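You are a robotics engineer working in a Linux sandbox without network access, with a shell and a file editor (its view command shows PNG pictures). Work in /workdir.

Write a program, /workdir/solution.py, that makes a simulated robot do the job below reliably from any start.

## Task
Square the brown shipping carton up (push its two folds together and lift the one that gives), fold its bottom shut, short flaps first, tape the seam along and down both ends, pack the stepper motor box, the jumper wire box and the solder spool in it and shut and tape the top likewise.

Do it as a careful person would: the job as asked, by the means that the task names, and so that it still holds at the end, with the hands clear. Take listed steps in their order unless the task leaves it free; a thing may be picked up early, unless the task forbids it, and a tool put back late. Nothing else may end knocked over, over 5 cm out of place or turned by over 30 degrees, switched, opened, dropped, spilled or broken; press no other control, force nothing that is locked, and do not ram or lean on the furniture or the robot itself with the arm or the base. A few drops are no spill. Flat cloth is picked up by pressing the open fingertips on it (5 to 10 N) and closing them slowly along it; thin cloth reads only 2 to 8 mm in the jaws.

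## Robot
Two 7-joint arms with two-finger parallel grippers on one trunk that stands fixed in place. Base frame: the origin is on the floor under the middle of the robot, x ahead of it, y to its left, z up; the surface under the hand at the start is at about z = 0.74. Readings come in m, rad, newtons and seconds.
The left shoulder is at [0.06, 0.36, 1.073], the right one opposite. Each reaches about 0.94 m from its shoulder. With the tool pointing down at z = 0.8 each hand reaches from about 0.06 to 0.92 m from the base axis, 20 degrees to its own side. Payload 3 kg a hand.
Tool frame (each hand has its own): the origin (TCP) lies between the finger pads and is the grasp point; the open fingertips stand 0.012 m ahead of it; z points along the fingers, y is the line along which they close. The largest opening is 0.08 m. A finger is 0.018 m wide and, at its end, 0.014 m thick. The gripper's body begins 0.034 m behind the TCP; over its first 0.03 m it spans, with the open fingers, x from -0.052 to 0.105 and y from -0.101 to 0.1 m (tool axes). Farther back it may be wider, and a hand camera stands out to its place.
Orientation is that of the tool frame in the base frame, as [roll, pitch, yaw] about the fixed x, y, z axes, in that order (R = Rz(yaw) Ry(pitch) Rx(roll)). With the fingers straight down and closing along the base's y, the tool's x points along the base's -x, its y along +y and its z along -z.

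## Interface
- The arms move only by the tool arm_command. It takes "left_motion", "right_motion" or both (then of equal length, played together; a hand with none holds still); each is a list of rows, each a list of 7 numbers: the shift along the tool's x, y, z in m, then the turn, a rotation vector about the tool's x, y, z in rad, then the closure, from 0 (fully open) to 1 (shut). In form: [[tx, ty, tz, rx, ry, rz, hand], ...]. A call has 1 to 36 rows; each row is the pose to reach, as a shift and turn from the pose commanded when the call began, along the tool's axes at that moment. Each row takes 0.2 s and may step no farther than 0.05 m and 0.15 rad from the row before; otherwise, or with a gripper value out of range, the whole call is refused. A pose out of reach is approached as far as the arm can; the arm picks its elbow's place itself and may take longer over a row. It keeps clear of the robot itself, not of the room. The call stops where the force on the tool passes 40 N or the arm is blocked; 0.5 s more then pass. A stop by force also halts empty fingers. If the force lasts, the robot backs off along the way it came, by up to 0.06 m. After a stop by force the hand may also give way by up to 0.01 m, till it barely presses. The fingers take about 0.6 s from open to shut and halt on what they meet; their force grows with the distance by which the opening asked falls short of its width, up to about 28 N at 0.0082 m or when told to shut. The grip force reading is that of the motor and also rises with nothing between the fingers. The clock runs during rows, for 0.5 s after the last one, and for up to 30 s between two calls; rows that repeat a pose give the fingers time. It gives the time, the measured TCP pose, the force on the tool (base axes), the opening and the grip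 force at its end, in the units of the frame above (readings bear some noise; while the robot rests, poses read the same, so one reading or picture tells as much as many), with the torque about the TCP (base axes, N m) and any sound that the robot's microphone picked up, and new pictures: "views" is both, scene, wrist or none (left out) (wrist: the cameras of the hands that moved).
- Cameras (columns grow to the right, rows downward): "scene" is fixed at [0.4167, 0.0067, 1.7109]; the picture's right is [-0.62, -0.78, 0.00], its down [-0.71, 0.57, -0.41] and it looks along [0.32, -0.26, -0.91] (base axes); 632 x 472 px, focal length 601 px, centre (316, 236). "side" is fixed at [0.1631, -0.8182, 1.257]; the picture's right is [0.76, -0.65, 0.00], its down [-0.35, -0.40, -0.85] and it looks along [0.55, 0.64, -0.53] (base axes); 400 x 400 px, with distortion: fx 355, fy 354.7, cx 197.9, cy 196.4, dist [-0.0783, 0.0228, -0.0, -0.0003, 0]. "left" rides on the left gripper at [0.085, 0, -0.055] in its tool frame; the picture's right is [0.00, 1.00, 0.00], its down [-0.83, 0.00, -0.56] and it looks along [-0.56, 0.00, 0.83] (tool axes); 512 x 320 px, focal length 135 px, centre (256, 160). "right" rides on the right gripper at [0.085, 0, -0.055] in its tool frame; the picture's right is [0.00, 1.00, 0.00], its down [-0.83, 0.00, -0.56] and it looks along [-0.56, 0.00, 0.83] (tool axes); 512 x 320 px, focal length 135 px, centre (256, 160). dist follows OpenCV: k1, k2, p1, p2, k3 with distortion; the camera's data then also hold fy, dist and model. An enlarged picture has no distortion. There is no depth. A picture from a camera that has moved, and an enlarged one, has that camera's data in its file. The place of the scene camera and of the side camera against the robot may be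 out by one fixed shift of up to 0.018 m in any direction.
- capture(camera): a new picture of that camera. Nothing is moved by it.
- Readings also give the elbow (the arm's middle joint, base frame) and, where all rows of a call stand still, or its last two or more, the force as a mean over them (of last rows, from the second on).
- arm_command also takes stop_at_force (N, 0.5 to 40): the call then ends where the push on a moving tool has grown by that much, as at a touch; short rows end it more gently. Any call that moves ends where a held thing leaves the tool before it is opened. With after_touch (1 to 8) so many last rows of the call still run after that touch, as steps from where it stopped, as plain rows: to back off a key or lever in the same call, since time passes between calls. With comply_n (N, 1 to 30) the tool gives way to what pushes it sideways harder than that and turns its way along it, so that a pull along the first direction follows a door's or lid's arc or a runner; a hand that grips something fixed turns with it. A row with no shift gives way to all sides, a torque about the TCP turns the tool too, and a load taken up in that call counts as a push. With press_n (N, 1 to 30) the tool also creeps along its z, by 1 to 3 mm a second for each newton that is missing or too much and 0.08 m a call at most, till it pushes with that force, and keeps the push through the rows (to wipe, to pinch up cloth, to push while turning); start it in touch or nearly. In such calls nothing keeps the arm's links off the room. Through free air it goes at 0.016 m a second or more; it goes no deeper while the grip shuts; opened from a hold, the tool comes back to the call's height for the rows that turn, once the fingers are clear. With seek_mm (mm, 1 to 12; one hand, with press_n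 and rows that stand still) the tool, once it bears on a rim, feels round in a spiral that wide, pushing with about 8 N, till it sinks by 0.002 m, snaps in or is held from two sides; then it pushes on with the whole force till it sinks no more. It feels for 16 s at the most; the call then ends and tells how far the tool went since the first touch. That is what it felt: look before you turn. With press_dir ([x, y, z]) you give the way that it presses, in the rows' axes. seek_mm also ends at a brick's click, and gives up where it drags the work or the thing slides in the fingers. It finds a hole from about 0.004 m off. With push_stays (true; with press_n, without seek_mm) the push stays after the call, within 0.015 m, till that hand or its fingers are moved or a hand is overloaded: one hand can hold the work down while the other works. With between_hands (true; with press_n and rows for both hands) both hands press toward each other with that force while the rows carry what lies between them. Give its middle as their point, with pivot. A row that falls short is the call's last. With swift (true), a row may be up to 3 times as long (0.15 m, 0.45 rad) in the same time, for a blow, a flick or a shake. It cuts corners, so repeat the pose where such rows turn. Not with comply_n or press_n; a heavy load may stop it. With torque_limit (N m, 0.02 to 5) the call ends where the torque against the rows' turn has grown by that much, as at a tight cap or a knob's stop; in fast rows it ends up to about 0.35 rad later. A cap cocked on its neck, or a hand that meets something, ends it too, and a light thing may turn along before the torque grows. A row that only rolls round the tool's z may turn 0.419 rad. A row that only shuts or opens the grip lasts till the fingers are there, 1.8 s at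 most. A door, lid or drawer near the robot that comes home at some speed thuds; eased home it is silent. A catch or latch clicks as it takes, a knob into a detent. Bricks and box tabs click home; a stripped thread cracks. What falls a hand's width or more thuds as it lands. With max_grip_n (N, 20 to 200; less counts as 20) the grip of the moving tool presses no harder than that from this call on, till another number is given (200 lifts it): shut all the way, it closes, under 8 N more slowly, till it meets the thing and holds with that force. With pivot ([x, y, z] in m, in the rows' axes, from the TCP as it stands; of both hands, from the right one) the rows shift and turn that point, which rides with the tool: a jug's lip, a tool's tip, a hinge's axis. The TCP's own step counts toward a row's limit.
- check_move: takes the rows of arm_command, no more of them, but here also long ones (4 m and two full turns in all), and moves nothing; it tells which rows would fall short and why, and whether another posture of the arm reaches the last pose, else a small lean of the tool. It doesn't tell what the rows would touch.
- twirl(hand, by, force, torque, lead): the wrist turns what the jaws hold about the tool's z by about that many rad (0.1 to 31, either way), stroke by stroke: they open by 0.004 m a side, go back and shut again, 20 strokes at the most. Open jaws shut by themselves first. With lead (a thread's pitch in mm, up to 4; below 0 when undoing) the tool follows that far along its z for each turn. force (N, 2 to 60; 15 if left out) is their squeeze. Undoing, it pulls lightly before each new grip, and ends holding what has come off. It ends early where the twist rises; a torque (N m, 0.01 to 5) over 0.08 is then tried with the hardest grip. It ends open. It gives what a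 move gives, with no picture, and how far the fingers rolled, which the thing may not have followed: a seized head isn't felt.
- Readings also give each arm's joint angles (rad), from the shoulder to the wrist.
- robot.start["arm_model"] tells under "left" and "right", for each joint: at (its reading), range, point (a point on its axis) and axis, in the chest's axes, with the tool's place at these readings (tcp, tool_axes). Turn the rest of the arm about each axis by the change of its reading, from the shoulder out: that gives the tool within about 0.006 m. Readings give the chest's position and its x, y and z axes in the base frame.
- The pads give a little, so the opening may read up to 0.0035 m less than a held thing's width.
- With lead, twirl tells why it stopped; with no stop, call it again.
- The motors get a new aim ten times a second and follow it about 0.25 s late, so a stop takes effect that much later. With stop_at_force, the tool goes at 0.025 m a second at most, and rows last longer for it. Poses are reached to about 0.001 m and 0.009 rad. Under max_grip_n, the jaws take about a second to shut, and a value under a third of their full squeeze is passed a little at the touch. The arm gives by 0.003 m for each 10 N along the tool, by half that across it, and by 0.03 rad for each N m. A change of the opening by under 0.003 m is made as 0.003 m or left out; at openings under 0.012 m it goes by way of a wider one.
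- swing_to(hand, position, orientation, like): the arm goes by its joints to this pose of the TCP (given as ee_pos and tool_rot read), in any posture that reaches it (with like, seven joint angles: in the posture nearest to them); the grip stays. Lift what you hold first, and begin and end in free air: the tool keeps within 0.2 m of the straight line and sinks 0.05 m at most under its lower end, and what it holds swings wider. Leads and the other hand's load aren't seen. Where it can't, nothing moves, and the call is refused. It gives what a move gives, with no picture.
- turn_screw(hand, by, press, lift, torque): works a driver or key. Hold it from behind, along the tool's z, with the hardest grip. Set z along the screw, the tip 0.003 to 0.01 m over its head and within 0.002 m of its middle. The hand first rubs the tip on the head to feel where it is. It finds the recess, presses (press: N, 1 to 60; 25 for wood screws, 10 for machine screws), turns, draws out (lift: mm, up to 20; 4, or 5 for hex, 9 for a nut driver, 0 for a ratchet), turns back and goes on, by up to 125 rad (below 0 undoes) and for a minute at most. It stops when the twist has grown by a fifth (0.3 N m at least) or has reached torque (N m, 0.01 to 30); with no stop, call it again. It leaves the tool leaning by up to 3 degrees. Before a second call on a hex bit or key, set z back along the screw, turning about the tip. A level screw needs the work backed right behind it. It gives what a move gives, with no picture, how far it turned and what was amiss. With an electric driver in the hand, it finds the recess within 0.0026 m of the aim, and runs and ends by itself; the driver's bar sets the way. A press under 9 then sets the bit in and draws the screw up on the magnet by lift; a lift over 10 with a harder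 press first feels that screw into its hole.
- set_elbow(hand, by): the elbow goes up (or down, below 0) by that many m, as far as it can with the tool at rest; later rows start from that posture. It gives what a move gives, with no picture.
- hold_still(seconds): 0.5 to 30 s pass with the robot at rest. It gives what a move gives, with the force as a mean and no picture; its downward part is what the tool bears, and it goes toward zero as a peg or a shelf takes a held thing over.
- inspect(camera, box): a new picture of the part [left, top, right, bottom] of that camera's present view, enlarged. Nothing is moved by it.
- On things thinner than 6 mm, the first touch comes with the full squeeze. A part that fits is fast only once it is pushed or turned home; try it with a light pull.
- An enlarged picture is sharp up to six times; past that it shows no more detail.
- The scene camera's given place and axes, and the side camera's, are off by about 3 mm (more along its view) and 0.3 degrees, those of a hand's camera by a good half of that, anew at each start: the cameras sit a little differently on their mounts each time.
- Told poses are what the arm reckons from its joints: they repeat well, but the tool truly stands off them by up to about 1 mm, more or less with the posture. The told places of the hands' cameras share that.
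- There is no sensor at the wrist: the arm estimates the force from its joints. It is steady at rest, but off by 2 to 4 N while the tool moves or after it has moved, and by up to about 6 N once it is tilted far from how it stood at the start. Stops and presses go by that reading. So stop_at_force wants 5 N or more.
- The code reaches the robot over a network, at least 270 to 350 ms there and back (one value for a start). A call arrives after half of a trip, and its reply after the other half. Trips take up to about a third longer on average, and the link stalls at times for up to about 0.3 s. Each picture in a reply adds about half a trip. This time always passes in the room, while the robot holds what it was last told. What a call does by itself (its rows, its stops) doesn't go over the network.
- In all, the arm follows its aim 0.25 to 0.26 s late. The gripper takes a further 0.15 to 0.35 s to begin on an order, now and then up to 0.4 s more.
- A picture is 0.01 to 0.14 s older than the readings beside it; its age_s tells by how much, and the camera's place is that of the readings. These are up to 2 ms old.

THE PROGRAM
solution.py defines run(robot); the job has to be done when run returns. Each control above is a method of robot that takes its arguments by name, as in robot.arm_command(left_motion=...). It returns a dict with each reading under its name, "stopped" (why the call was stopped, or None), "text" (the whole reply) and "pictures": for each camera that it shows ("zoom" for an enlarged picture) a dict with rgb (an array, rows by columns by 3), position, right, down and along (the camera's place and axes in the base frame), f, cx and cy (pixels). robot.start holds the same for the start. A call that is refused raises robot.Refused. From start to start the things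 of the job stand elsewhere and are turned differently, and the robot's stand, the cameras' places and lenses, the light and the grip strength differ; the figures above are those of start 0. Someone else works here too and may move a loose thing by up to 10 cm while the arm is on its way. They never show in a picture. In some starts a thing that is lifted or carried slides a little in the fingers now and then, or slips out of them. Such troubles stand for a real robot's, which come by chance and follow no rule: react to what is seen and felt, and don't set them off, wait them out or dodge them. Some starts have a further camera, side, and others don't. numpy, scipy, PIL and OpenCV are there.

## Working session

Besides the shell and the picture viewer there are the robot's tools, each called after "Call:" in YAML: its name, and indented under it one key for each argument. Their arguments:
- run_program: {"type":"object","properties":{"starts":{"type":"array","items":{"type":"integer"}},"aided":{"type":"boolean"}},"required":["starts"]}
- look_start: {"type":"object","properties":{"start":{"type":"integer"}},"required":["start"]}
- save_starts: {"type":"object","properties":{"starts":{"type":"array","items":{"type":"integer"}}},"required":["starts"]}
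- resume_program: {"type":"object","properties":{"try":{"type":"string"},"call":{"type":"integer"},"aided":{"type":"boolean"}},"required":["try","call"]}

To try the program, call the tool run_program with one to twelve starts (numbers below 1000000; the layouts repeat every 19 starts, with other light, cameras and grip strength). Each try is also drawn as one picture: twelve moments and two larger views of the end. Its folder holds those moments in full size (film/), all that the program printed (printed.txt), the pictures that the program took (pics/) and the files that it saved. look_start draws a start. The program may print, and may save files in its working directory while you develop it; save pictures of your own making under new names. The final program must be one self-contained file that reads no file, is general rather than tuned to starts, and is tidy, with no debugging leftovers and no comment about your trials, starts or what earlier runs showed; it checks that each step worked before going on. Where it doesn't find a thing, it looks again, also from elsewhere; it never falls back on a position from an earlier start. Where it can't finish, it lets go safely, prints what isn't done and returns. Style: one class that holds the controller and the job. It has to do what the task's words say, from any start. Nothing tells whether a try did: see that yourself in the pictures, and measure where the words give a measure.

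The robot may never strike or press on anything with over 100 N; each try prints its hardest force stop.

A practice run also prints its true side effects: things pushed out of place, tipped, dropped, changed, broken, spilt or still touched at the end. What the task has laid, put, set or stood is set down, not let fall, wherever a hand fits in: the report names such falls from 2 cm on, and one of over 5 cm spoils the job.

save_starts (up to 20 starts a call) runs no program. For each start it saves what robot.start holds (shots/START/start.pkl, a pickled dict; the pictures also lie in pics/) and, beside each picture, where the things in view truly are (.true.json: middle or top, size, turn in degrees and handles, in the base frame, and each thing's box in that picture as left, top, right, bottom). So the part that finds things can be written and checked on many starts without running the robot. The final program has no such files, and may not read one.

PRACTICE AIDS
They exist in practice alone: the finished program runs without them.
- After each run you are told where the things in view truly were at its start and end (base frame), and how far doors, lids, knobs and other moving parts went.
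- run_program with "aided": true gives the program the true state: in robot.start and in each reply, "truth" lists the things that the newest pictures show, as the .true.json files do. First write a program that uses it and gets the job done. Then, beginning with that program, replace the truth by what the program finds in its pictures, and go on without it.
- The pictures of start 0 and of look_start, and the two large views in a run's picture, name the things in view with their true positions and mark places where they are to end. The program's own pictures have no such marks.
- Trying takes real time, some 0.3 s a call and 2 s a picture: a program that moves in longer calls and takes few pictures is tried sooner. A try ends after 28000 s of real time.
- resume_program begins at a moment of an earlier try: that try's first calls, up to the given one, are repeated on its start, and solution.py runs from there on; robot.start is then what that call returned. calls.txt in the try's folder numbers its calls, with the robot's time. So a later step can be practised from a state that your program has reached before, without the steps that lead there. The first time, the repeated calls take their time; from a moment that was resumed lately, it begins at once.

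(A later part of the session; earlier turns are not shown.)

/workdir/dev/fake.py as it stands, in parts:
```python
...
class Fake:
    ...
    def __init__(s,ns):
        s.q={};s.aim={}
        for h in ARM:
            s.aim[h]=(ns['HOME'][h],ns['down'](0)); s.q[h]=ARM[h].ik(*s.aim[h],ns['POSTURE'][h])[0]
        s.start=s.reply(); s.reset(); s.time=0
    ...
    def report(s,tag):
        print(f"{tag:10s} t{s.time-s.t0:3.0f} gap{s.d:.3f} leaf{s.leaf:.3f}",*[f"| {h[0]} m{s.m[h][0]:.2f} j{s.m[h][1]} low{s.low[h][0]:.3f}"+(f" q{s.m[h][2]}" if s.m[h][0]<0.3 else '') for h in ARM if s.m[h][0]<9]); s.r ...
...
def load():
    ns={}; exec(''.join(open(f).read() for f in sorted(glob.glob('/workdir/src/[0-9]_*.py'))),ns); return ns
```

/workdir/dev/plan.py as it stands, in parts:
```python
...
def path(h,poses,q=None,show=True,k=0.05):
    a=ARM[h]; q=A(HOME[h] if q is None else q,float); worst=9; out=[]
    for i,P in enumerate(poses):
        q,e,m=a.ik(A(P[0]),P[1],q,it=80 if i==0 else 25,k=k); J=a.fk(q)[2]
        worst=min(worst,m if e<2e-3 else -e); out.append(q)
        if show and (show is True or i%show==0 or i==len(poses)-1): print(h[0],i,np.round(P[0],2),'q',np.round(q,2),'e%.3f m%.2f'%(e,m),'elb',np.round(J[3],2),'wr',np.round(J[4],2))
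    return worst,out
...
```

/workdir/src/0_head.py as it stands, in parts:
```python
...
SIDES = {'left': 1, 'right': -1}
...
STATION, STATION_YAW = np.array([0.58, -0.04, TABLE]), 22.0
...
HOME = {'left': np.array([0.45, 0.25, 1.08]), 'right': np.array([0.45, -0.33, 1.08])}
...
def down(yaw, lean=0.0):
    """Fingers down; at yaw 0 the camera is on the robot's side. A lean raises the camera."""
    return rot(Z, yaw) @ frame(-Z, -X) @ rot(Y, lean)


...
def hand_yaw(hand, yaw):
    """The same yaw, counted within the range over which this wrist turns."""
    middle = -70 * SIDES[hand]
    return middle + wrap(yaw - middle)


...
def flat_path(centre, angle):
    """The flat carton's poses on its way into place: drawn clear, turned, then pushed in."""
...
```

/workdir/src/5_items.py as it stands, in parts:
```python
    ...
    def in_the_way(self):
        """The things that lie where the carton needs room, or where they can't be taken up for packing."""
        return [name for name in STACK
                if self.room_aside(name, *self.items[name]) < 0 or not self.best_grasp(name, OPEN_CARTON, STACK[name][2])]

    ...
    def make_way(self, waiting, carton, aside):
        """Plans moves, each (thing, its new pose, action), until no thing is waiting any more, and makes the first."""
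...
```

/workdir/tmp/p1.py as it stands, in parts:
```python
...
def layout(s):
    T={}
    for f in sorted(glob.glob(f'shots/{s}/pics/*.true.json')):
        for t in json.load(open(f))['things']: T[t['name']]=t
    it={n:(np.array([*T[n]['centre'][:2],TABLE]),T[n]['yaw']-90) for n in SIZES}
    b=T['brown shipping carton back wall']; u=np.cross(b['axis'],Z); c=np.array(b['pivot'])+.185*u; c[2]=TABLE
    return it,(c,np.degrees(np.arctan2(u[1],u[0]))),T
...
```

```bash
cd /workdir; cat src/6_job.py src/7_run.txt; cat dev/tail.py dev/j.py dev/build.sh dev/b.sh dev/final.sh
```

```text
    # ------------------------------------------------------------------ the job
    # Each stage first looks. It tells True if it sees its work done, and otherwise works on it.

    def lay_ready(self):
        """Moves the things out of the way, and then the flat carton into place."""
        centre, angle = self.flat = self.find_flat(self.flat)
        self.align_scene_camera(centre, angle)
        path = flat_path(centre, angle)
        self.flat_lane = [(*pose, (FLAT_LENGTH, FLAT_WIDTH, 0.013)) for pose in path + flat_path(*path[-1])]
        self.find_items(STACK, ['left'])
        self.go_home()
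        self.expect(FLAT, centre, angle)
        if self.in_the_way():
            self.make_way(self.in_the_way, self.flat_lane[:1], aside=True)
        elif abs(angle - 90) < 6 and np.linalg.norm(centre - FLAT_PLACE) < 0.012:
            return True
        elif np.linalg.norm((centre - SHOULDER)[:2]) > 0.77:
            self.drag_flat(centre, TURNING_PLACE)
            self.flat = TURNING_PLACE, angle
        else:
            self.turn_flat(centre, angle)
            self.flat = path[-1]

    def square_carton(self):
        offset = X * (FLAT_LENGTH - LENGTH) / 2
        if self.lying is not None:
            middle, angle, wall = self.find_lying()
            if wall > 68:
                return True
            if wall > 12:
                return self.square_up(middle - rot(Z, angle) @ offset, angle, int(wall))
        if self.lay_ready():
            centre, angle = self.flat
            self.lying = (*(centre + rot(Z, angle) @ (offset + X * 0.015))[:2], angle, 80)
            self.square_up(centre, angle)

    def turn_bottom_up(self):
        if self.carton:
            with suppress(LookupError):
                return bool(self.find_standing(RIM_BOTTOM_UP, (0, 0)))
        middle, angle, wall = self.find_lying()
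        self.carton = None
        middle = middle - rot(Z, angle) @ X * WIDTH * cos(wall) / 2 + Z * 0.0785
        self.roll_over(middle, angle - 90, 0.113, Z * 0.042, STATION + Z * 0.126, 0, 0.165, 0)
        self.carton = STATION, 90

    def line_up(self):
        centre, yaw, skew, _, _ = self.find_standing(RIM_BOTTOM_UP, (0, 0))
        if abs(yaw - STATION_YAW) < 6 and abs(skew) < 6 and np.linalg.norm(centre - STATION) < 0.02:
            return True
        self.swivel(centre, yaw, RIM_BOTTOM_UP)
        self.carton = STATION, STATION_YAW

    def open_wide(self):
        centre, yaw, _, _, long = self.find_standing(RIM_UPRIGHT, (0, 0), (0, SPREAD))
        if long < -35:
            return True
        self.spread_long_flaps(centre, yaw, RIM_UPRIGHT)

    def shut_short_flaps(self, rim, long):
        centre, yaw, _, short, _ = self.find_standing(rim, (0, long), (88, long))
        if short > 55:
            return True
        self.fold_short_flaps(centre, yaw, rim)

    def shut_long_flaps(self, rim, long):
        centre, yaw, _, _, long = self.find_standing(rim, (88, long), (88, 42))
        if long > 25:
            return True
        self.fold_long_flaps(centre, yaw, rim, int(long) - 6)

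    def lay_gun_ready(self, rim):
        """A gun that has fallen is drawn into the open, laid on its plate and turned so that it can be gripped."""
        centre, turned = self.carton
        place, yaw, turn = self.find_gun(['scene', 'right'], standing_carton(rim, *centre[:2], turned, 0, 88, 45)[0][1])
        if turn in (90, 270):
            self.topple_gun(place, yaw, turn)
        elif place[1] > -0.34 or abs(yaw - GUN_YAW) > 70 and np.linalg.norm(place - CLEARING) > 0.05:
            carton = centre, turned, (LENGTH + 0.01, WIDTH + 0.01, 0.22)
            _, *grasp = max((ease('right', place + Z * 0.064, turn, lean, [carton], 0.1) + lean / 1e4, turn, lean)
                            for turn, lean in product(range(-60, 166, 15), (0, -12, -22)))
            self.slide_gun(place, [place - Y * 0.12] * bool(place[1] > -0.34) + [CLEARING], *grasp)
        elif abs(yaw - GUN_YAW) > 70 and not turn:
            self.steer_gun(place, yaw)
        elif turn:
            self.flip_gun(place, yaw)
        else:
            return True

    def tape_seam(self, rim):
        if not self.lay_gun_ready(rim):
            return False
        if self.taped == rim and (np.linalg.norm(self.gun[0] - self.gun_home[0]) > 0.025 or abs(self.gun[1] - self.gun_home[1]) > 15):
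            self.take_gun()
            return self.put_gun_back()
        self.go_home()
        centre, yaw, _, _, long = self.find_standing(rim, (88, 40), (88, 88))
        if long > 75 and self.taped == rim:
            return True
        self.hold_flaps_shut(centre, yaw, rim)
        self.take_gun()
        self.run_tape(centre, yaw, rim)
        self.put_gun_back()
        self.move(left=self.shifted('left', Z * 0.1))

    def turn_upright(self):
        centre, yaw, *_ = self.find_standing(RIM_BOTTOM_UP, (90, 90))
        self.roll_over(centre + Z * 0.126, yaw, 0.078, 0 * Z, STATION + Z * 0.113, STATION_YAW, 0.182, 15)
        self.expect(ON_END, STATION, STATION_YAW)
        self.roll_over(STATION + Z * 0.113, STATION_YAW, 0.078, Z * 0.01 - X * 0.03, STATION + Z * 0.052, STATION_YAW, 0.14, 15)
        self.carton = STATION, STATION_YAW
        self.go_home()
        return bool(self.find_standing(RIM_UPRIGHT, (0, 0)))

    def pack(self, name):
        self.find_standing(RIM_UPRIGHT, (0, SPREAD))
        if self.brought != name:
            self.find_items(self.items, ['scene', 'left'], self.sought(*self.found)[0][1])
            self.go_home()
            grasp = self.packing_grasp(name)
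            if not grasp:
                return self.make_way(lambda: [] if self.packing_grasp(name) else [name], OPEN_CARTON, aside=False)
            self.take_item(name, *grasp)
            self.brought = name
            self.lower_into(name)
        inside = self.find_inside(name)
        if not inside:
            self.brought = None
            return False
        along, across, _ = (inside[0] - self.slot(name)) @ rot(Z, self.carton[1])
        if name == JUMPER or abs(across) < 0.009 or abs(along) > 0.014:
            del self.items[name]
            return True
        self.items[name] = inside
        self.take_item(name, self.carton[1] - 90, np.interp(STACK[name][0] + across, *zip(STACK[STEPPER][::2], STACK[SPOOL][::2])))
        self.lower_into(name)

    def stages(self):
        closing = {rim: [(f"fold the {end}'s short flaps", partial(self.shut_short_flaps, rim, long)),
                         (f"fold the {end}'s long flaps", partial(self.shut_long_flaps, rim, long)),
                         (f'tape the {end}', partial(self.tape_seam, rim))]
                   for rim, long, end in ((RIM_BOTTOM_UP, 0, 'bottom'), (RIM_UPRIGHT, SPREAD, 'top'))}
        return [('square the carton up', self.square_carton),
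                ('turn it bottom up', self.turn_bottom_up), ('line it up', self.line_up), *closing[RIM_BOTTOM_UP],
                ('turn it upright', self.turn_upright), ("open the top's long flaps", self.open_wide),
                *((f'pack the {name}', partial(self.pack, name)) for name in STACK), *closing[RIM_UPRIGHT]]

    def back_off(self):
        """Sets down what the hands hold and takes them clear."""
        for hand, put_back in (('right', self.put_gun_back), ('left', self.put_item_back)) * 2:
            if self.holds(hand):
                with suppress(RuntimeError):
                    put_back()
        for hand in filter(self.holds, SIDES):
            self.move_hand(hand, (np.r_[self.aim[hand][0][:2], TABLE + TIP],), stop_at_force=8, may_stop=True)
        self.loaded.clear()
        self.move(**{hand: [(None, None, 0)] * 3 + [self.shifted(hand, Z * 0.1 * (self.aim[hand][0][2] < 1.03))] for hand in SIDES},
                  may_stop=True)
        self.go_home()

    def see_through(self, stage):
        troubles = 0
        for _ in range(25):
            try:
                self.go_home()
                if stage():
                    return
            except (RuntimeError, self.robot.Refused) as trouble:
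                print(f'Starting over, since {trouble}.')
                troubles += 1
                if troubles > 8:
                    break
                self.back_off()
        raise RuntimeError('it failed again and again')

    def do_job(self):
        stages = self.stages()
        try:
            self.go_home()
            self.learn_cameras()
            while stages:
                self.see_through(stages[0][1])
                del stages[0]
            self.go_home()
        except (RuntimeError, LookupError, self.robot.Refused) as trouble:
            with suppress(RuntimeError, self.robot.Refused):
                self.back_off()
            print(f'Stopped, since {trouble}. Not done:', '; '.join(name for name, _ in stages) or 'taking the hands home')


def run(robot):
    CartonPacker(robot).do_job()


# ======================= development harness =======================
import sys, re, pickle, traceback
np.set_printoptions(precision=4, suppress=True, linewidth=200)
LOG = open('log.txt', 'w')
def log(*a): print(*a, file=LOG, flush=True)
A = np.array
class Dev(CartonPacker):
    def __init__(s, robot):
        s.T = {}; s.stage_no = 0; s.n = RESUME.get('n', 0); s.states = {}; s.pend = None
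        super().__init__(robot)
        s.__dict__.update(pickle.loads(RESUME['state']) if RESUME else {})
        if RESUME and 'gun_home' not in pickle.loads(RESUME['state']): s.gun = None
        s.note(robot.start)
        for c in s.cameras.values(): c.setdefault('shift', np.zeros(3))
    def note(s, o):
        for t in o.get('truth', []) or []: s.T[t['name'].replace('brown shipping carton', 'c')] = dict(t, n=s.n)
    def save(s):
        s.states[s.n] = pickle.dumps({k: v for k, v in s.__dict__.items() if k not in ('robot', 'reading', 'T', 'n', 'states', 'pend', 'views', 'sought', 'vlog') and not callable(v)})
        if s.pend:
            tag, hs, o = s.pend; s.pend = None
            extra = [re.sub(r'out of reach, approached as far as the arm can: row \d+', 'out of reach', l)[:140] for l in o['text'].split('\n') if l and not l.startswith(('time_s', 'left_', 'right_', 'chest', 'left joints', 'right joints', 'stops so far'))]
            out = f"#{s.n} t{o['time_s']:.0f} {tag}"
            for h in hs:
                e = np.round((s.pose(h)[0] - s.aim[h][0]) * 1000).astype(int); q = A(o[h + '_joint angles'])
                lo, hi = A(s.robot.start.get('arm_model', LIM)[h]['range']).T if False else LIM
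                m = np.minimum(q - lo, hi - q)
                out += f" |{h[0]} e{e.tolist()} F{np.round(o[h + '_force']).astype(int).tolist()}" + (f" gap{o[h + '_finger_gap'] * 1000:.1f}" if o[h + '_grasp_force'] > 5 else '') + (f" LIM q{np.round(q, 2).tolist()}" if m.min() < .15 else '')
            log(out.replace(', ', ','), *extra)
    def call(s, control, **k):
        s.save(); s.n += 1
        if s.n == RESUME.get('n', 0) + 760: raise SystemError('call cap')
        try: o = super().call(control, **k)
        except Exception as e:
            log('#', s.n, 'REFUSED', control, str(e)[:300]); raise
        if o.get('pictures'): s.note(o)
        if control in ('arm_command', 'swing_to'):
            tag = [f.name for f in traceback.extract_stack() if f.name not in ('call', 'move', 'move_both', 'move_hand', 'carry', 'swing', 'grip', '<listcomp>', '<lambda>')][-1]
            s.pend = (tag[:12], [h for h in SIDES if h + '_motion' in k or k.get('hand') == h], o)
        return o
    def finish(s):
        s.save(); pickle.dump(s.states, open('states.pkl', 'wb'))
    def peek(s, *cams, tag=''):
        n0 = s.n + 1
        for c in cams or ('scene',): s.call('capture', camera=c)
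        new = {k: t for k, t in s.T.items() if t['n'] >= n0}
        log('   PEEK', s.n, tag, ' '.join(''.join(w[0] for w in k.split()[1:]) + ':%.0f' % t['now'] for k, t in sorted(new.items()) if 'now' in t),
            *[f"{k[:8]}:{t.get('centre', t.get('top'))} y{t.get('yaw')}" + (f" t{t['tilt']}" if t.get('tilt') else '') for k, t in new.items() if k == 'c inside' or ('I' in tag and k in SIZES) or ('G' in tag and 'tape' in k)])
        return new
    def true_flat(s):
        new = s.peek('scene')
        if 'c back wall' not in new: new.update(s.peek('right', 'left'))
        a = A(new['c back wall']['pivot']); u = unit(np.cross(A(new['c back wall']['axis']) * [1, 1, 0], Z)); a[2] = TABLE
        log('   flat', a + .185 * u, np.degrees(np.arctan2(u[1], u[0])))
        return a + 0.185 * u, np.degrees(np.arctan2(u[1], u[0]))
    def true_box(s, near, tag=''):
        t = s.peek('scene', tag=tag)['c inside']
        return A([*t['top'][:2], TABLE]), near + wrap(t['yaw'] - near, 180)
    def true_side(s):
        new = s.peek('scene'); t = new['c inside']; a = wrap(t['yaw'] + 90, 180)
        c = A([*t['top'][:2], TABLE]) + rot(Z, a) @ A([.045, -.0765 * cos(180 - s.T['c back wall']['now']), 0])
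        log('   side', c, a); return c, a
    def zoom(s, cam, p, size):
        if cam in SIDES or not hasattr(s, 'cam_' + cam):
            c = s.call('capture', camera=cam)['pictures'][cam]; setattr(s, 'cam_' + cam, dict(c, rgb=np.zeros(c['rgb'].shape[:2] + (0,))))
        c = getattr(s, 'cam_' + cam)
        d = A(p) - c['position']; z = d @ c['along']; u = c['cx'] + c['f'] * (d @ c['right']) / z; v = c['cy'] + c['f'] * (d @ c['down']) / z; r = c['f'] * size / z / 2
        H, W = c['rgb'].shape[:2]
        return s.call('inspect', camera=cam, box=[int(max(0, u - r)), int(max(0, v - r)), int(min(W, u + r)), int(min(H, v + r))])
    def tr(s, model, found):
        """truth against a fit"""
        T = {k: t for k, t in s.T.items() if t['n'] >= s.n - 2}; fn = getattr(model, 'func', model).__name__
        try:
            if fn == 'resting_gun':
                w = T['red tape gun']; name = GUN; per = 360; d = A(w['centre']) - w['handles'][0]; yaw = w['yaw']
                if found[3] == 180: yaw = np.degrees(np.arctan2(d[1], d[0])) + 10.9
                t = (*(w['handles'][0] + rot(Z, yaw) @ rot(Y, -found[4]) @ rot(X, found[3]) @ A([.125, .029, 0]))[:2], yaw); extra = f" tilt{w['tilt']} dz{d[2] * 1e3:.0f}" if w['tilt'] or found[3] else ''
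            elif fn == 'placed':
                name = [k for k, v in [*LOOKS.items(), *HUES.items()] if v is model.args[0]][0]
                if name == FLAT:
                    w = T['c back wall']; a = A(w['pivot']); u = unit(np.cross(A(w['axis']) * [1, 1, 0], Z)); t = (*(a + .185 * u)[:2], np.degrees(np.arctan2(u[1], u[0]))); per = 180
                elif name == ON_END: return name
                else: w = T[name]; t = (*w['centre'][:2], w['yaw'] - 90); per = 1 if name == SPOOL else 360
                extra = f" tilt{w['tilt']}" if w.get('tilt') else ''
            else:
                name = fn[:8]; per = 180; extra = ' T ' + ' '.join(''.join(w[0] for w in k.split()[1:]) + ':%.0f' % t['now'] for k, t in sorted(T.items()) if 'now' in t and (k == 'c back wall' or abs(t['now']) > 1.5 and 'flap' in k and abs(t['now'] - 90) > .7))
                ws = [t for k, t in T.items() if 'wall' in k]; b = T['c back wall']; c = T['c']
                t = (*((A(b['centre']) + c['centre']) / 2)[:2], c['yaw'])
            return f"{name[:8]} err({(found[0] - t[0]) * 1e3:.0f},{(found[1] - t[1]) * 1e3:.0f},{wrap(found[2] - t[2], per):.1f}){extra}"
        except KeyError:
            if fn == 'resting_gun': return GUN
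            if fn != 'placed' and 'c inside' in T:
                w = T['c inside']; return f"{name} err~({(found[0] - w['top'][0]) * 1e3:.0f},{(found[1] - w['top'][1]) * 1e3:.0f},{wrap(found[2] - w['yaw'], 180):.1f}){extra}"
            return name[:8] + (extra if fn != 'placed' else '')
    def measure(s, model, guess, steps, cameras, screens=()):
        f, q = super().measure(model, guess, steps, cameras, screens)
        who = traceback.extract_stack()[-2].name
        log(f"   m{s.n} {who[:4]} {''.join(c[0] for c in cameras)} q{q * 100:.0f} ({f[0]:.3f},{f[1]:.3f},{','.join('%.0f' % v for v in f[2:])}) d{np.hypot(*(f[:2] - np.atleast_2d(guess)[0][:2])) * 1e3:.0f}", s.tr(model, f))
        if os.environ.get('DRAW', '1'):
            ims = []
            for v in s.views:
                im = np.ascontiguousarray(v['rgb'][..., ::-1]); im[v['free'] == 0] //= 2
                for _, parts in model(*f): cv2.drawContours(im, cv2.findContours(silhouette(v, parts), cv2.RETR_LIST, cv2.CHAIN_APPROX_NONE)[0], -1, (0, 255, 255), 1)
                ims.append(cv2.resize(im, (400, 250)))
            if ims: cv2.imwrite(f'm{s.n:03d}.jpg', np.hstack(ims))
        return f, q
    def search(s, model, rest, steps, camera, *a):
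        f, q = super().search(model, rest, steps, camera, *a)
        log(f"   s{s.n} {camera} q{q * 100:.0f}", '' if f is None else f"({f[0]:.3f},{f[1]:.3f},{','.join('%.0f' % v for v in f[2:])}) " + s.tr(model, f)); return f, q
    def job(s, last=99):
        if not s.cameras: s.go_home(); s.learn_cameras()
        st = s.stages()
        for i in range(s.stage_no, min(last, len(st))):
            s.stage_no = i; s.save(); log(f'== {i} {st[i][0]} @{s.n} t{s.reading["time_s"]:.0f}'); s.see_through(st[i][1])
        s.stage_no = i + 1; s.go_home(); log('== DONE', s.n)
import os, builtins
def print(*a, **k):
    if k: return builtins.print(*a, **k)
    log('!!', *a)
LIM = A([[-2.86, -1.73, -2.86, 0.1, -2.86, -0.58, -3.65], [2.86, 1.73, 2.86, 3.04, 2.86, 3.12, 2.08]])
def run(robot):
    b = Dev(robot)
    try: main(b)
    except Exception:
        log(traceback.format_exc()[-500:]); b.peek('scene', 'left', 'right', tag='IG')
    finally: b.finish()
def main(b): b.job()
#!/bin/bash
# build.sh exp.py [try call] : dev build of solution.py
cd /workdir
python3 - "$@" <<'P'
import sys,glob,pickle
s=''.join(open(f).read() for f in sorted(glob.glob('src/[0-9]_*.py')))
R={}
if len(sys.argv)>2:
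    st=pickle.load(open(sorted(glob.glob(f'runs/{sys.argv[2]}*/states.pkl'),key=len)[0],'rb')); n=int(sys.argv[3]); R={'n':n,'state':st[n]}
s+=f'\n\nRESUME={R!r}\n'+open('dev/tail.py').read()+open(sys.argv[1]).read()
open('solution.py','w').write(s); compile(s,'s','exec')
P
#!/bin/bash
python3 /workdir/dev/brief.py "$@" | grep -av "roll |r.*LIM\|alig s q9\|lies l q[6-9]\| q0 $\|meas slr q[89]\|meas s\?l q[5-9].*err(-\?[0-7],-\?[0-7],\|s[0-9]* scene q[3-6].*tape gun$" | grep -av "^   s[0-9]\|flat car err(-\?[0-7],-\?[0-7],\|meas sr q8.*,0,0,0) d[0-9]* tape gun err(-\?[0-8],-\?[0-8],-\?[01]\.[0-9])$\|^  #.*held thing left" | cut -c1-150
#!/bin/bash
cd /workdir; cat src/[0-9]_*.py src/7_run.txt > solution.py; python3 -m py_compile solution.py; wc solution.py
```

```bash
cd /workdir; ls runs | tail -12; head -c 5000 runs/081_start54/log.txt | cut -c1-220; echo; tail -8 runs/081_start54/log.txt | cut -c1-300
```

```text
080_start50
080_start51
080_start52
081_start39
081_start45
081_start51
081_start53
081_start54
081_start55
081_start56
081_start57
082_start56
#1 t2 go_home |l e[1,-1,0] F[0,-2,-1] |r e[1,-1,0] F[1,0,2]
#2 t3 go_home |l e[0,0,0] F[2,2,0]
#3 t6 go_home |r e[0,0,0] F[2,1,1]
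== 0 square the carton up @6 t6
#7 t9 locate |l e[0,0,-1] F[2,2,1] |r e[0,0,0] F[2,1,1]
   s8 scene q98 (0.688,-0.240,100) flat car err(-5,-6,-0.1)
   s9 left q98 (0.696,-0.231,100) flat car err(3,3,0.0)
   s10 right q97 (0.697,-0.235,101) flat car err(4,-1,0.4)
   m12 meas lr q98 (0.695,-0.233,101) d10 flat car err(1,1,0.3)
   m13 alig s q98 (0.688,-0.241,100) d11 flat car err(-6,-7,0.0)
#14 t14 locate |l e[0,0,-1] F[2,2,1]
   s15 scene q95 (0.549,0.123,94) jumper w err(1,4,0.2)
   s16 left q85 (0.550,0.122,94) jumper w err(2,3,0.2)
   m17 meas l q96 (0.548,0.123,94) d1 jumper w err(0,4,0.4)
#18 t17 locate |l e[0,0,-1] F[2,2,1]
   s19 scene q77 (0.814,0.152,40) solder s err(1,5,0.0)
   s20 left q43 (0.808,0.153,40) solder s err(-5,6,0.0)
   m21 meas l q85 (0.812,0.151,40) d2 solder s err(-1,4,0.0)
#22 t20 locate |l e[0,0,-1] F[2,2,1]
   s23 scene q82 (0.927,0.185,279) stepper  err(2,5,2.8)
   s24 left q64 (0.924,0.185,272) stepper  err(-1,5,-3.9)
   m25 meas l q81 (0.923,0.184,276) d4 stepper  err(-2,4,0.4)
#26 t44 reach_in |l e[0,0,2] F[2,-2,1] |r e[0,0,0] F[1,-2,1]
   m27 take l q83 (0.813,0.145,40) d6 solder s err(0,-2,0.0)
#28 t46 take_item |l e[0,0,0] F[1,1,0]
#29 t49 seize |l e[0,0,0] F[1,1,-1] gap53.6
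#30 t50 take_item |l e[0,0,-1] F[2,-1,-2] gap53.6
#31 t52 shift_item |l e[0,0,0] F[0,0,0] gap53.6
#32 t54 set_down |l e[0,0,0] F[1,1,1] gap53.6 stopped in row 6 (left hand): the force on the tool changed by as much as was asked; the commanded pose now lies on the row's line, as far a
#33 t56 release |l e[0,0,0] F[1,1,1]
#34 t58 set_down |l e[-1,0,-1] F[1,-2,-1]
#35 t60 go_home |l e[0,0,0] F[1,-1,0] |r e[0,-1,0] F[0,-1,1]
#36 t65 go_home |l e[0,1,0] F[0,0,-2]
#37 t66 go_home |r e[0,0,0] F[0,0,0]
   m39 meas lr q98 (0.695,-0.233,101) d0 flat car err(2,1,0.3)
   m40 alig s q98 (0.695,-0.233,100) d0 flat car err(1,1,0.1)
   m41 meas l q96 (0.548,0.123,94) d0 jumper w err(0,4,0.2)
   m42 meas l q85 (0.690,0.214,-300) d4 solder s err(-1,4,0.0)
   m43 meas l q82 (0.923,0.184,276) d0 stepper  err(-2,4,0.1)
#44 t76 reach_in |l e[0,0,0] F[0,0,0] |r e[0,0,0] F[-1,-1,1]
   m45 take l q96 (0.550,0.120,94) d3 jumper w err(2,1,0.3)
#46 t79 take_item |l e[0,-1,0] F[2,-2,0]
#47 t82 seize |l e[0,0,0] F[2,-2,1] gap47.0
#48 t83 take_item |l e[0,0,0] F[2,0,-3] gap47.0
!! Starting over, since a move was cut short (stopped in row 18 (left hand): the held thing left the tool; the commanded pose is now the measured one).
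#49 t87 shift_item |l e[0,0,0] F[3,-1,0] stopped in row 18 (left hand): the held thing left the tool; the commanded pose is now the measured one
#50 t94 put_item_bac |l e[-1,0,0] F[1,-2,0]
#51 t97 back_off |l e[-1,1,0] F[2,-1,-1] |r e[0,0,0] F[0,1,0]
#52 t99 go_home |l e[0,1,0] F[0,-2,-1] |r e[0,0,0] F[1,-1,-1]
#53 t101 go_home |l e[0,0,0] F[1,-1,-2]
#54 t102 go_home |r e[0,0,0] F[0,-2,1]
   m56 meas lr q98 (0.696,-0.233,101) d0 flat car err(2,1,0.4)
   m57 alig s q98 (0.695,-0.232,100) d1 flat car err(1,2,-0.2)
   m58 meas l q0 (0.686,0.056,241) d150 jumper w err(-117,-154,-104.0)
#59 t106 locate |l e[0,0,0] F[1,-1,-2]
   s60 scene q94 (0.806,0.215,346) jumper w err(3,5,0.5)
   s61 left q87 (0.804,0.214,346) jumper w err(1,4,1.2)
   m62 meas l q95 (0.803,0.214,345) d3 jumper w err(-0,4,0.3)
   m63 meas l q85 (0.690,0.214,-300) d4 solder s err(-1,4,0.0)
   m64 meas l q82 (0.924,0.184,276) d1 stepper  err(-1,4,0.4)
#65 t117 reach_in |l e[0,0,0] F[0,-1,-1] LIM q[-0.39,1.49,1.12,1.01,-0.88,0.5,-3.65] |r e[0,0,0] F[1,-2,1]
   m66 conf l q94 (0.923,0.179,276) d5 stepper  err(-2,-1,0.4)
!! Starting over, since a move was cut short (a pose is out of reach).
#67 t120 slide_item |l e[0,0,0] F[0,0,0] LIM q[-0.37,1.73,1.33,0.87,-1.17,0.55,-3.65] left hand out of reach (row 9: joint 2, 7 at its end (1 is at the shoulder); short by 0.004 m and 0.0 rad)
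#68 t123 back_off |l e[0,-1,0] F[-1,0,-2] LIM q[-0.45,1.52,1.26,1.05,-1.09,0.58,-3.53] |r e[0,0,0] F[1,-1,0]
#69 t125 go_home |l e[-1,-2,-1] F[2,-2,-1] |r e[0,1,0] F[0,0,1]
#70 t130 go_home |l e[0,0,0] F[1,-1,-2]
#71 t132 go_home |r e[0,0,0] F[-1,0,1]
   m73 meas lr q98 (0.695,-0.233,101) d1 flat car err(1,1,0.4)
   m74 alig s q98 (0.696,-0.234,100) d1 flat car err(2,0,0.0)
   m75 meas l q95 (0.802,0.214,345) d1 jumper w err(-1,4,0.2)
   m76 meas l q85 (0.690,0.214,-300) d4 solder s err(-1,4,0.0)
   m77 meas l q81 (0.922,0.184,276) d0 stepper  err(-3,4,0.4)
#78 t143 reach_in |l e[0,0,0] F[1,-2,-2] LIM q[-0.39,1.49,1.12,1.01,-0.87,0.5,-3.65] |r e[0,0,0] F[1,-1,0]
   m79 conf l q89 (0.922,0.179,276) d5 stepper  err(-3,-1,0.4)
!! Starting over, since a move was cut short (a pose is out of reach).
#80 t146 slide_item |l e[0,0,0] F[1,0,-1] LIM q[-0.38,1.73,1.33,0.88,-1.19,0.55,-3.63] left hand out of reach (row 9: joint 2, 7 at its end (1 is at the shoulder); short by 0.004 m and 0.0 rad)
#81 t149 back_off |l e[0,0,0] F[-1,-2,0] LIM q[-0.45,1.51,1.26,1

           ~~~~~~~~~~~~^^
Refused: it found no way there; nothing moved

   PEEK 138 IG bbf:0 bw:178 fbf:0 ltf:0 lw:2 stepper :[0.925, 0.18, 0.764] y6.0 c inside:[0.637, -0.168, 0.818] y-80.0 jumper w:[0.803, 0.21, 0.755] y75.0 solder s:[0.691, 0.21, 0.755] y162.0
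```

```bash
cd /workdir; cat tmp/p5.py; sed -n 1,200p dev/fake.py | cut -c1-260; cat dev/ed.py
```

```text
"""pure planning test"""
import sys,time,glob,os; sys.path.insert(0,'/workdir/dev'); sys.path.insert(0,'/workdir/tmp')
os.environ['OMP_NUM_THREADS']='1'
import warnings; warnings.simplefilter('ignore')
from p1 import layout
exec(''.join(open(f).read() for f in sorted(glob.glob('/workdir/src/[0-9]_*.py'))))
class B(CartonPacker):
    def __init__(s): s.o=''; s.n=0; s.aim={h:(HOME[h],down(0)) for h in SIDES}
    def confirm(s,*a): pass
    def move(s,*a,**k): pass
    def slide_item(s,name,point,shift,hand,*a): s.o+=f' >{hand[0]}{name[:2]}{np.round((s.items[name][0]+shift)[:2]*100).astype(int)}'; s.n+=1
    def shift_item(s,m,g,sp,boxes): s.o+=f' {m[:2]}{np.round(sp[0][:2]*100).astype(int)}{sp[1]}/{g[1]}'; s.n+=1
def random_layout(rng):
    while True:
        base=layout(int(rng.integers(19))); flat=(base[1][0]+np.r_[rng.normal(0,.03,2),0],base[1][1]+rng.normal(0,15)); it={}; boxes=[(*flat,(.37,.25,.013))]
        for n in STACK:
            for _ in range(100):
                p=layout(int(rng.integers(19)))[0][list(STACK)[rng.integers(3)]][0]+np.r_[rng.normal(0,.02,2),0]; y=rng.uniform(-180,180)
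                if p[1]<.21 and min(distance(outline(n,p,y),x).min() for x in boxes)>.025 and (p[0]<.85 or p[1]>.05): it[n]=p,y; boxes.append((p,y,SIZES[n])); break
        if len(it)==3: return it,flat,None
layout0=cache(layout); layout=lambda s:(dict(layout0(s)[0]),*layout0(s)[1:])
def jolt(b,n,rng,boxes):
    for _ in range(200):
        p=b.items[n][0]+rot(Z,rng.uniform(0,360))@X*rng.uniform(.05,.1); o=outline(n,p,b.items[n][1])
        if min(distance(o,x).min() for x in b.things_besides(n)+boxes)>.01 and (p[0]<.84 or p[1]>.12) and p[1]<.26 and np.hypot(p[0]-.06,p[1]-.36)<.89:
            b.items[n]=p,b.items[n][1]; b.o+=f' MOVED{n[:2]}{np.round(p[:2]*100).astype(int)}{b.items[n][1]:.0f}'; return
def one(arg):
    s,seed=arg; rng=np.random.default_rng([seed,s])
    it,flat,T=layout(s) if s<19 else random_layout(rng); t0=time.time(); b=B(); b.items=it; b.o=f'{s:2d}.{seed}'; b.carton=STATION,22
    if s>18: b.o+=''.join(f' {n[:2]}({p[0]:.2f},{p[1]:.2f},{y:.0f})' for n,(p,y) in it.items())+':'
    pa=flat_path(*flat); pa+=flat_path(*pa[-1]); b.flat_lane=[(*p,(.37,.25,.013)) for p in pa]
    if seed%2: jolt(b,list(STACK)[rng.integers(3)],rng,b.flat_lane[:1])
    try:
      for k in range(9):
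        if not b.in_the_way(): break
        b.make_way(b.in_the_way,b.flat_lane[:1],True)
      else: raise RuntimeError('aside')
      b.o+=' ||'; moved=rng.integers(3) if seed and seed%2==0 else -1
      for i,n in enumerate(STACK):
        if i==moved: jolt(b,n,rng,[(STATION,22,(.23,.16,.1))])
        for k in range(7):
            if b.packing_grasp(n): break
            b.make_way(lambda: [] if b.packing_grasp(n) else [n],OPEN_CARTON,False)
        else: raise RuntimeError(n[:2])
        del b.items[n]
    except RuntimeError as e: b.o+=' FAIL '+str(e)
    return b.o+f' t{time.time()-t0:.0f}',b.n
if __name__=='__main__':
    import multiprocessing as mp
    R=list(mp.Pool(2).imap(one,eval(sys.argv[1])))
    for o,n in R:
        if 'FAIL' in o or n>5 or len(sys.argv)>2: print(o[:230])
    print('fails',sum('FAIL' in o for o,n in R),'of',len(R),'mean steps',np.mean([n for o,n in R]),'slides',sum(o.count('>') for o,n in R))
"""kinematic stand-in for offline reach / clearance checks"""
import sys; sys.path.insert(0,'/workdir/dev')
import numpy as np, glob, warnings; warnings.simplefilter('ignore')
from scipy.spatial.transform import Rotation as Rot
from kin import Arm
ARM={h:Arm(h) for h in('left','right')}
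np.set_printoptions(precision=2,suppress=True,linewidth=200)
SG=np.sign(ARM['right'].fk([0,0,0,2,0,1,0])[3][5][1])
def spheres(h,q):
    t,R,P,A=ARM[h].fk(q); S=[]
    z=unit_(P[5]-P[3]-(P[5]-P[3]-A[4]*(A[4]@(P[5]-P[3])))); y=A[5]*(-1 if h=='left' else 1); x=np.cross(y,z); o=P[5]
    for c,r in (((0,.05,0),.055),((0,.085,0),.045),((0,0,0),.05),((0,0,-.22),.06),((0,.05,-.18),.05),((0,.08,-.14),.032),((0,.087,-.11),.032),((0,.093,-.08),.032),((0,.097,-.05),.033),((0,0,-.3),.06)):
        S.append((o+x*c[0]+y*c[1]+z*c[2],r))
    S.append((P[3],.075))
    for zz in(-.245,-.21,-.16,-.12): S.append((t+R@[0,0,zz],0.048))
    S.append(((o+t+R@[0,0,-.21])/2,.05))
    for yy in(-.075,-.04,0,.04,.075): S.append((t+R@[0,yy,-.062],0.028))
    S.append((t+R@[.085,0,-.055],0.022)); S.append((t+R@[-.04,0,-.06],0.015))
    return np.array([s[0] for s in S]),np.array([s[1] for s in S])
def unit_(v): return v/np.linalg.norm(v)
def gap(ql,qr):
    (a,ra),(b,rb)=spheres('left',ql),spheres('right',qr); D=np.linalg.norm(a[:,None]-b,axis=2)-ra[:,None]-rb
    return D.min(),np.unravel_index(D.argmin(),D.shape)
class Fake:
    class Refused(Exception): pass
    def __init__(s,ns):
        s.q={};s.aim={}
        for h in ARM:
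            s.aim[h]=(ns['HOME'][h],ns['down'](0)); s.q[h]=ARM[h].ik(*s.aim[h],ns['POSTURE'][h])[0]
        s.start=s.reply(); s.reset(); s.time=0
    def reset(s): s.m={h:[9,None,None] for h in ARM}; s.d=9; s.leaf=9; s.low={h:(9,None) for h in ARM}; s.t0=getattr(s,'time',0)
    def report(s,tag):
        print(f"{tag:10s} t{s.time-s.t0:3.0f} gap{s.d:.3f} leaf{s.leaf:.3f}",*[f"| {h[0]} m{s.m[h][0]:.2f} j{s.m[h][1]} low{s.low[h][0]:.3f}"+(f" q{s.m[h][2]}" if s.m[h][0]<0.3 else '') for h in ARM if s.m[h][0]<9]); s.reset()
    def reply(s):
        o={'text':'','stopped':None}
        for h in ARM: o.update({h+'_ee_pos':s.aim[h][0],h+'_tool_rot':Rot.from_matrix(s.aim[h][1]).as_euler('xyz'),h+'_finger_gap':.05,h+'_force':[0,0,0],h+'_joint angles':s.q[h]})
        return o
    def goto(s,h,p,R,q=None):
        a=ARM[h]; q,e,m=a.ik(p,R,s.q[h] if q is None else q,it=10 if q is None else 60,k=0.05); s.q[h]=q
        m=m if e<2e-3 else -e
        if m<s.m[h][0]: s.m[h]=[m,1+int(np.argmin(np.minimum(q-a.lim[:,0],a.lim[:,1]-q))),q]
        C,r=spheres(h,q); z=(C[:16,2]-r[:16]); s.low[h]=min(s.low[h],(z.min(),0)); s.leaf=min(s.leaf,((0.80+0.5*(np.minimum(C[:,2],1.005)-0.74)-C[:,0])*0.89-r+np.maximum(0,C[:,2]-1.03)).min())
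    def arm_command(s,left_motion=None,right_motion=None,**k):
        M={h:m for h,m in(('left',left_motion),('right',right_motion)) if m}
        n=len(next(iter(M.values()))); s.time+=n*.2+.85
        for i in range(n):
            for h,m in M.items():
                p,R=s.aim[h]; P=(p+R@m[i][:3],R@Rot.from_rotvec(m[i][3:6]).as_matrix()); s.goto(h,*P)
                if i==n-1: s.aim[h]=P
            (a,ra),(b,rb)=spheres('left',s.q['left']),spheres('right',s.q['right'])
            s.d=min(s.d,(np.linalg.norm(a[:,None]-b,axis=2)-ra[:,None]-rb).min())
        return s.reply()
    def swing_to(s,hand,position,orientation,like=None):
        s.aim[hand]=(np.array(position),Rot.from_euler('xyz',orientation).as_matrix()); s.goto(hand,*s.aim[hand],like); s.time+=1.5; return s.reply()
    def hold_still(s,seconds): s.time+=seconds; return s.reply()
def load():
    ns={}; exec(''.join(open(f).read() for f in sorted(glob.glob('/workdir/src/[0-9]_*.py'))),ns); return ns
class F:
    def __init__(s,n):
        import glob; s.p=glob.glob(f'/workdir/src/{n}*.py')[0]; s.t=open(s.p).read()
    def rep(s,a,b,n=1):
        assert s.t.count(a)==n,(s.p,a,s.t.count(a)); s.t=s.t.replace(a,b); s.w(); return s
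    def cut(s,a,b,new):
        i=s.t.index(a); j=s.t.index(b,i) if b else len(s.t); s.t=s.t[:i]+new+s.t[j:]; s.w(); return s
    def w(s): open(s.p,'w').write(s.t)
```

```bash
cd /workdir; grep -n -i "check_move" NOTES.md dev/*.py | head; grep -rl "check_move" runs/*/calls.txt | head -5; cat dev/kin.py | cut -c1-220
```

```text
runs/014_start2/calls.txt
import numpy as np, pickle
from scipy.spatial.transform import Rotation as Rot
M=pickle.load(open('/workdir/shots/0/start.pkl','rb'))['arm_model']
CH=np.array([0,0,1.073])
def rv(a,t):
    K=np.array([[0,-a[2],a[1]],[a[2],0,-a[0]],[-a[1],a[0],0]]); return np.eye(3)+np.sin(t)*K+(1-np.cos(t))*K@K
class Arm:
    def __init__(s,h):
        m=M[h]; s.q0=np.array(m['at']); s.lim=np.array(m['range']); s.P=np.array(m['point'])+CH; s.A=np.array(m['axis']); s.A/=np.linalg.norm(s.A,axis=1)[:,None]
        s.t=np.array(m['tcp'])+CH; s.R=Rot.from_matrix(np.array(m['tool_axes']).T).as_matrix()
    def fk(s,q):
        R=np.eye(3); t=np.zeros(3); P=[];A=[]
        for i in range(7):
            P.append(R@s.P[i]+t); A.append(R@s.A[i]); r=rv(s.A[i],q[i]-s.q0[i]); t=t+R@(s.P[i]-r@s.P[i]); R=R@r
        return R@s.t+t,R@s.R,np.array(P),np.array(A)
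    def ik(s,p,R,q,it=60,k=0.1):
        q=np.array(q,float); mid=s.lim.mean(1); half=(s.lim[:,1]-s.lim[:,0])/2
        for i in range(it):
            t,Rt,P,A=s.fk(q); e=np.r_[p-t,0.3*Rot.from_matrix(R@Rt.T).as_rotvec()]
            J=np.r_[np.cross(A,t-P).T,0.3*A.T]; Ji=J.T@np.linalg.inv(J@J.T+1e-4*np.eye(6))
            d=Ji@e
            if i<it-6: d+=(np.eye(7)-Ji@J)@(-k*((q-mid)/half)**5*3)
            q=np.clip(q+d*min(1,0.4/max(1e-9,abs(d).max())),s.lim[:,0],s.lim[:,1])
        return q,np.linalg.norm(e),min((q-s.lim[:,0]).min(),(s.lim[:,1]-q).min())
```

```bash
cd /workdir; time python3 tmp/p5.py "[(s,0) for s in range(19)]" all
```

```text
 0.0 ju[78 20]-180/25 so[68 21]-15/25 st[74  7]-135/25 || t3
 1.0 ju[78 20]-180/25 so[68 21]-15/25 >lst[72 -4] st[74  7]-135/25 || t12
 2.0 ju[78 20]-180/25 so[68 21]-15/25 >lst[80  7] st[74  7]-135/25 || t10
 3.0 >lju[81 21] ju[78 20]-180/15 so[68 21]-15/25 st[74  7]-135/25 || t8
 4.0 ju[78 20]-180/25 so[68 21]-15/25 st[74  7]-135/25 || t2
 5.0 ju[78 20]-180/25 so[68 21]-15/25 st[74  7]-135/25 || t2
 6.0 ju[78 21]-195/25 >lst[56  9] >lst[59  9] so[68 21]-15/25 st[76  8]-30/0 || t11
 7.0 st[73 10]-165/25 || t1
 8.0 so[82 21]-195/15 >lju[70  8] st[77  9]-15/0 >lju[64  7] ju[72 21]-45/25 || t10
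 9.0 >lju[74 16] ju[78 20]-180/15 so[68 21]-15/25 st[74  7]-135/25 || t15
10.0 ju[78 20]-180/25 so[68 21]-15/25 st[74  7]-135/25 || t2
11.0 ju[72 21]-165/25 so[81 21]-195/25 st[76  8]-30/0 || t2
12.0 ju[78 20]-180/25 so[68 21]-15/25 st[74  7]-135/25 || t2
13.0 >lju[80 18] ju[78 20]-180/0 st[74  7]-135/25 || t3
14.0 ju[78 20]-180/25 so[68 21]-15/25 st[74  7]-135/25 || t2
15.0 ju[78 20]-180/25 so[73 13]30/15 st[75  4]-135/25 || t3
16.0 so[69 21]-165/25 ju[80 21]-195/25 >lst[84 10] st[74  7]-135/25 || t21
17.0 ju[78 20]-180/25 so[68 21]-15/25 st[74  7]-135/25 || t3
18.0 ju[78 20]-180/25 so[68 21]-15/25 st[74  7]-135/25 || t2
fails 0 of 19 mean steps 3.3684210526315788 slides 10
real	1m3.462s
user	1m51.925s
sys	0m0.145s
```

```bash
cd /workdir; grep -n "check_move" runs/014_start2/calls.txt | cut -c1-300; ls runs/014_start2; grep -a -i -B1 -A6 "check\|fall" runs/014_start2/printed.txt | cut -c1-400 | head -40; cat > tmp/s1.py <<'E'
import sys; sys.path.insert(0,'/workdir/dev'); sys.path.insert(0,'/workdir/tmp')
from fake import *
from p1 import layout
ns=load(); globals().update(ns)
class B(CartonPacker):
    def confirm(s,*a): pass
    def shift_item(s,m,g,sp,boxes): pass
    def slide_item(s,name,point,shift,hand,yaw,lean):
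        s.robot.__init__(ns); s.reading=s.robot.start; s.aim={h:(HOME[h],down(0)) for h in SIDES}
        super().slide_item(name,point,shift,hand,yaw,lean); s.robot.report(f'{s.s} {name[:2]} {np.round(point[:2],2)} {np.round(shift[:2],2)} {hand} {hand_yaw(hand,yaw)} {lean}')
for k in (1,2,3,6,8,9,13,16):
    it,flat,T=layout(k); b=B(Fake(ns)); b.s=k; b.items=it; b.carton=STATION,22
    pa=flat_path(*flat); pa+=flat_path(*pa[-1]); b.flat_lane=[(*p,(.37,.25,.013)) for p in pa]
    while b.in_the_way(): b.make_way(b.in_the_way,b.flat_lane[:1],True)
E
python3 tmp/s1.py
```

```text
34:34 69.3 s check_move
35:35 69.7 s check_move
calls.txt
film.png
log.txt
printed.txt
solution.py
1 st [ 0.74 -0.08] [-0.03  0.05] left -180.0 35 t 11 gap0.301 leaf0.061 | l m0.59 j4 low0.850 | r m0.49 j4 low1.152
2 st [0.84 0.  ] [-0.04  0.08] left -180.0 35 t 12 gap0.360 leaf-0.025 | l m0.47 j2 low0.850 | r m0.49 j4 low1.152
3 ju [0.81 0.13] [0.   0.09] left -30.0 0 t  9 gap0.351 leaf-0.024 | l m0.52 j2 low0.851 | r m0.50 j4 low1.152
6 st [0.54 0.09] [0.03 0.  ] left 0.0 0 t  7 gap0.350 leaf0.204 | l m0.59 j4 low0.869 | r m0.50 j4 low1.152
6 st [0.57 0.09] [0.03 0.  ] left 0.0 0 t  0 gap0.350 leaf0.178 | l m0.60 j4 low0.869 | r m0.50 j4 low1.152
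8 ju [0.8  0.08] [-0.12  0.  ] left -180.0 35 t 12 gap0.363 leaf-0.000 | l m0.59 j4 low0.832 | r m0.49 j4 low1.152
8 ju [0.69 0.08] [-0.06 -0.02] left 0.0 0 t -5 gap0.347 leaf0.095 | l m0.63 j4 low0.851 | r m0.49 j4 low1.152
9 ju [0.74 0.15] [0.   0.03] left -30.0 0 t  7 gap0.355 leaf0.041 | l m0.64 j4 low0.851 | r m0.49 j4 low1.152
13 ju [0.86 0.09] [-0.06  0.1 ] left -210.0 35 t 13 gap0.360 leaf-0.043 | l m0.39 j2 low0.832 | r m0.49 j4 low1.152
16 st [0.92 0.17] [-0.08 -0.08] left -210.0 45 t 13 gap0.362 leaf-0.084 | l m0.21 j2 low0.815 q[-0.25  1.52  0.84  0.91 -0.96  0.27 -3.23] | r m0.49 j4 low1.152
```

```bash
cd /workdir; grep -a -v "^   m\|^   s" runs/081_start54/log.txt | sed -n '38,62p' | cut -c1-250; grep -a -h "slide_item\|reach_in" runs/07[0-9]_start16/log.txt runs/*_start35/log.txt 2>/dev/null | grep -a LIM | head -5 | cut -c1-200; ls -d runs/*start16 runs/*start35 runs/*start13 runs/*start32
```

```text
#71 t132 go_home |r e[0,0,0] F[-1,0,1]
#78 t143 reach_in |l e[0,0,0] F[1,-2,-2] LIM q[-0.39,1.49,1.12,1.01,-0.87,0.5,-3.65] |r e[0,0,0] F[1,-1,0]
!! Starting over, since a move was cut short (a pose is out of reach).
#80 t146 slide_item |l e[0,0,0] F[1,0,-1] LIM q[-0.38,1.73,1.33,0.88,-1.19,0.55,-3.63] left hand out of reach (row 9: joint 2, 7 at its end (1 is at the shoulder); short by 0.004 m and 0.0 rad)
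#81 t149 back_off |l e[0,0,0] F[-1,-2,0] LIM q[-0.45,1.51,1.26,1.05,-1.09,0.58,-3.53] |r e[0,0,0] F[1,0,0]
#82 t152 go_home |l e[1,-1,0] F[0,0,-2] |r e[0,-1,1] F[0,0,0]
#83 t158 go_home |l e[0,0,0] F[1,0,-1]
#84 t160 go_home |r e[-1,-1,0] F[-2,-2,1]
#91 t172 reach_in |l e[0,0,0] F[-1,-1,-1] LIM q[-0.39,1.49,1.11,1.01,-0.88,0.49,-3.64] |r e[0,0,0] F[1,-2,1]
!! Starting over, since a move was cut short (a pose is out of reach).
#93 t175 slide_item |l e[0,0,0] F[0,-2,0] LIM q[-0.38,1.74,1.33,0.88,-1.18,0.55,-3.65] left hand out of reach (row 9: joint 2, 7 at its end (1 is at the shoulder); short by 0.004 m and 0.0 rad)
#94 t178 back_off |l e[0,0,0] F[1,-2,0] LIM q[-0.45,1.51,1.26,1.04,-1.08,0.58,-3.53] |r e[0,0,0] F[1,-2,2]
#95 t180 go_home |l e[1,-1,0] F[1,-2,-2] |r e[0,0,0] F[0,-1,0]
#96 t185 go_home |l e[0,0,0] F[0,-2,0]
#97 t187 go_home |r e[0,-1,0] F[1,-1,-1]
#104 t200 reach_in |l e[0,0,-1] F[2,-2,0] LIM q[-0.39,1.49,1.11,1.01,-0.87,0.49,-3.64] |r e[0,1,0] F[-1,-1,1]
!! Starting over, since a move was cut short (a pose is out of reach).
#106 t203 slide_item |l e[0,0,0] F[0,-1,0] LIM q[-0.37,1.73,1.32,0.87,-1.18,0.54,-3.64] left hand out of reach (row 9: joint 2, 7 at its end (1 is at the shoulder); short by 0.004 m and 0.0 rad)
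#107 t206 back_off |l e[0,0,0] F[0,-2,-1] LIM q[-0.45,1.52,1.26,1.05,-1.09,0.58,-3.53] |r e[0,1,0] F[0,0,2]
#108 t209 go_home |l e[1,0,1] F[-1,0,-2] |r e[0,-1,0] F[0,1,0]
#109 t215 go_home |l e[0,0,0] F[1,-1,-1]
#110 t216 go_home |r e[0,0,0] F[2,-1,2]
#117 t228 reach_in |l e[0,0,-1] F[1,-1,-1] LIM q[-0.39,1.49,1.11,1.01,-0.88,0.49,-3.64] |r e[0,-1,0] F[0,-1,1]
!! Starting over, since a move was cut short (a pose is out of reach).
#119 t231 slide_item |l e[0,0,0] F[-1,-2,-2] LIM q[-0.37,1.72,1.31,0.88,-1.17,0.54,-3.64] left hand out of reach (row 9: joint 2, 7 at its end (1 is at the shoulder); short by 0.004 m and 0.0 rad)
runs/069_start16
runs/070_start13
runs/070_start16ls: cannot access 'runs/*start35': No such file or directory
ls: cannot access 'runs/*start32': No such file or directory
```

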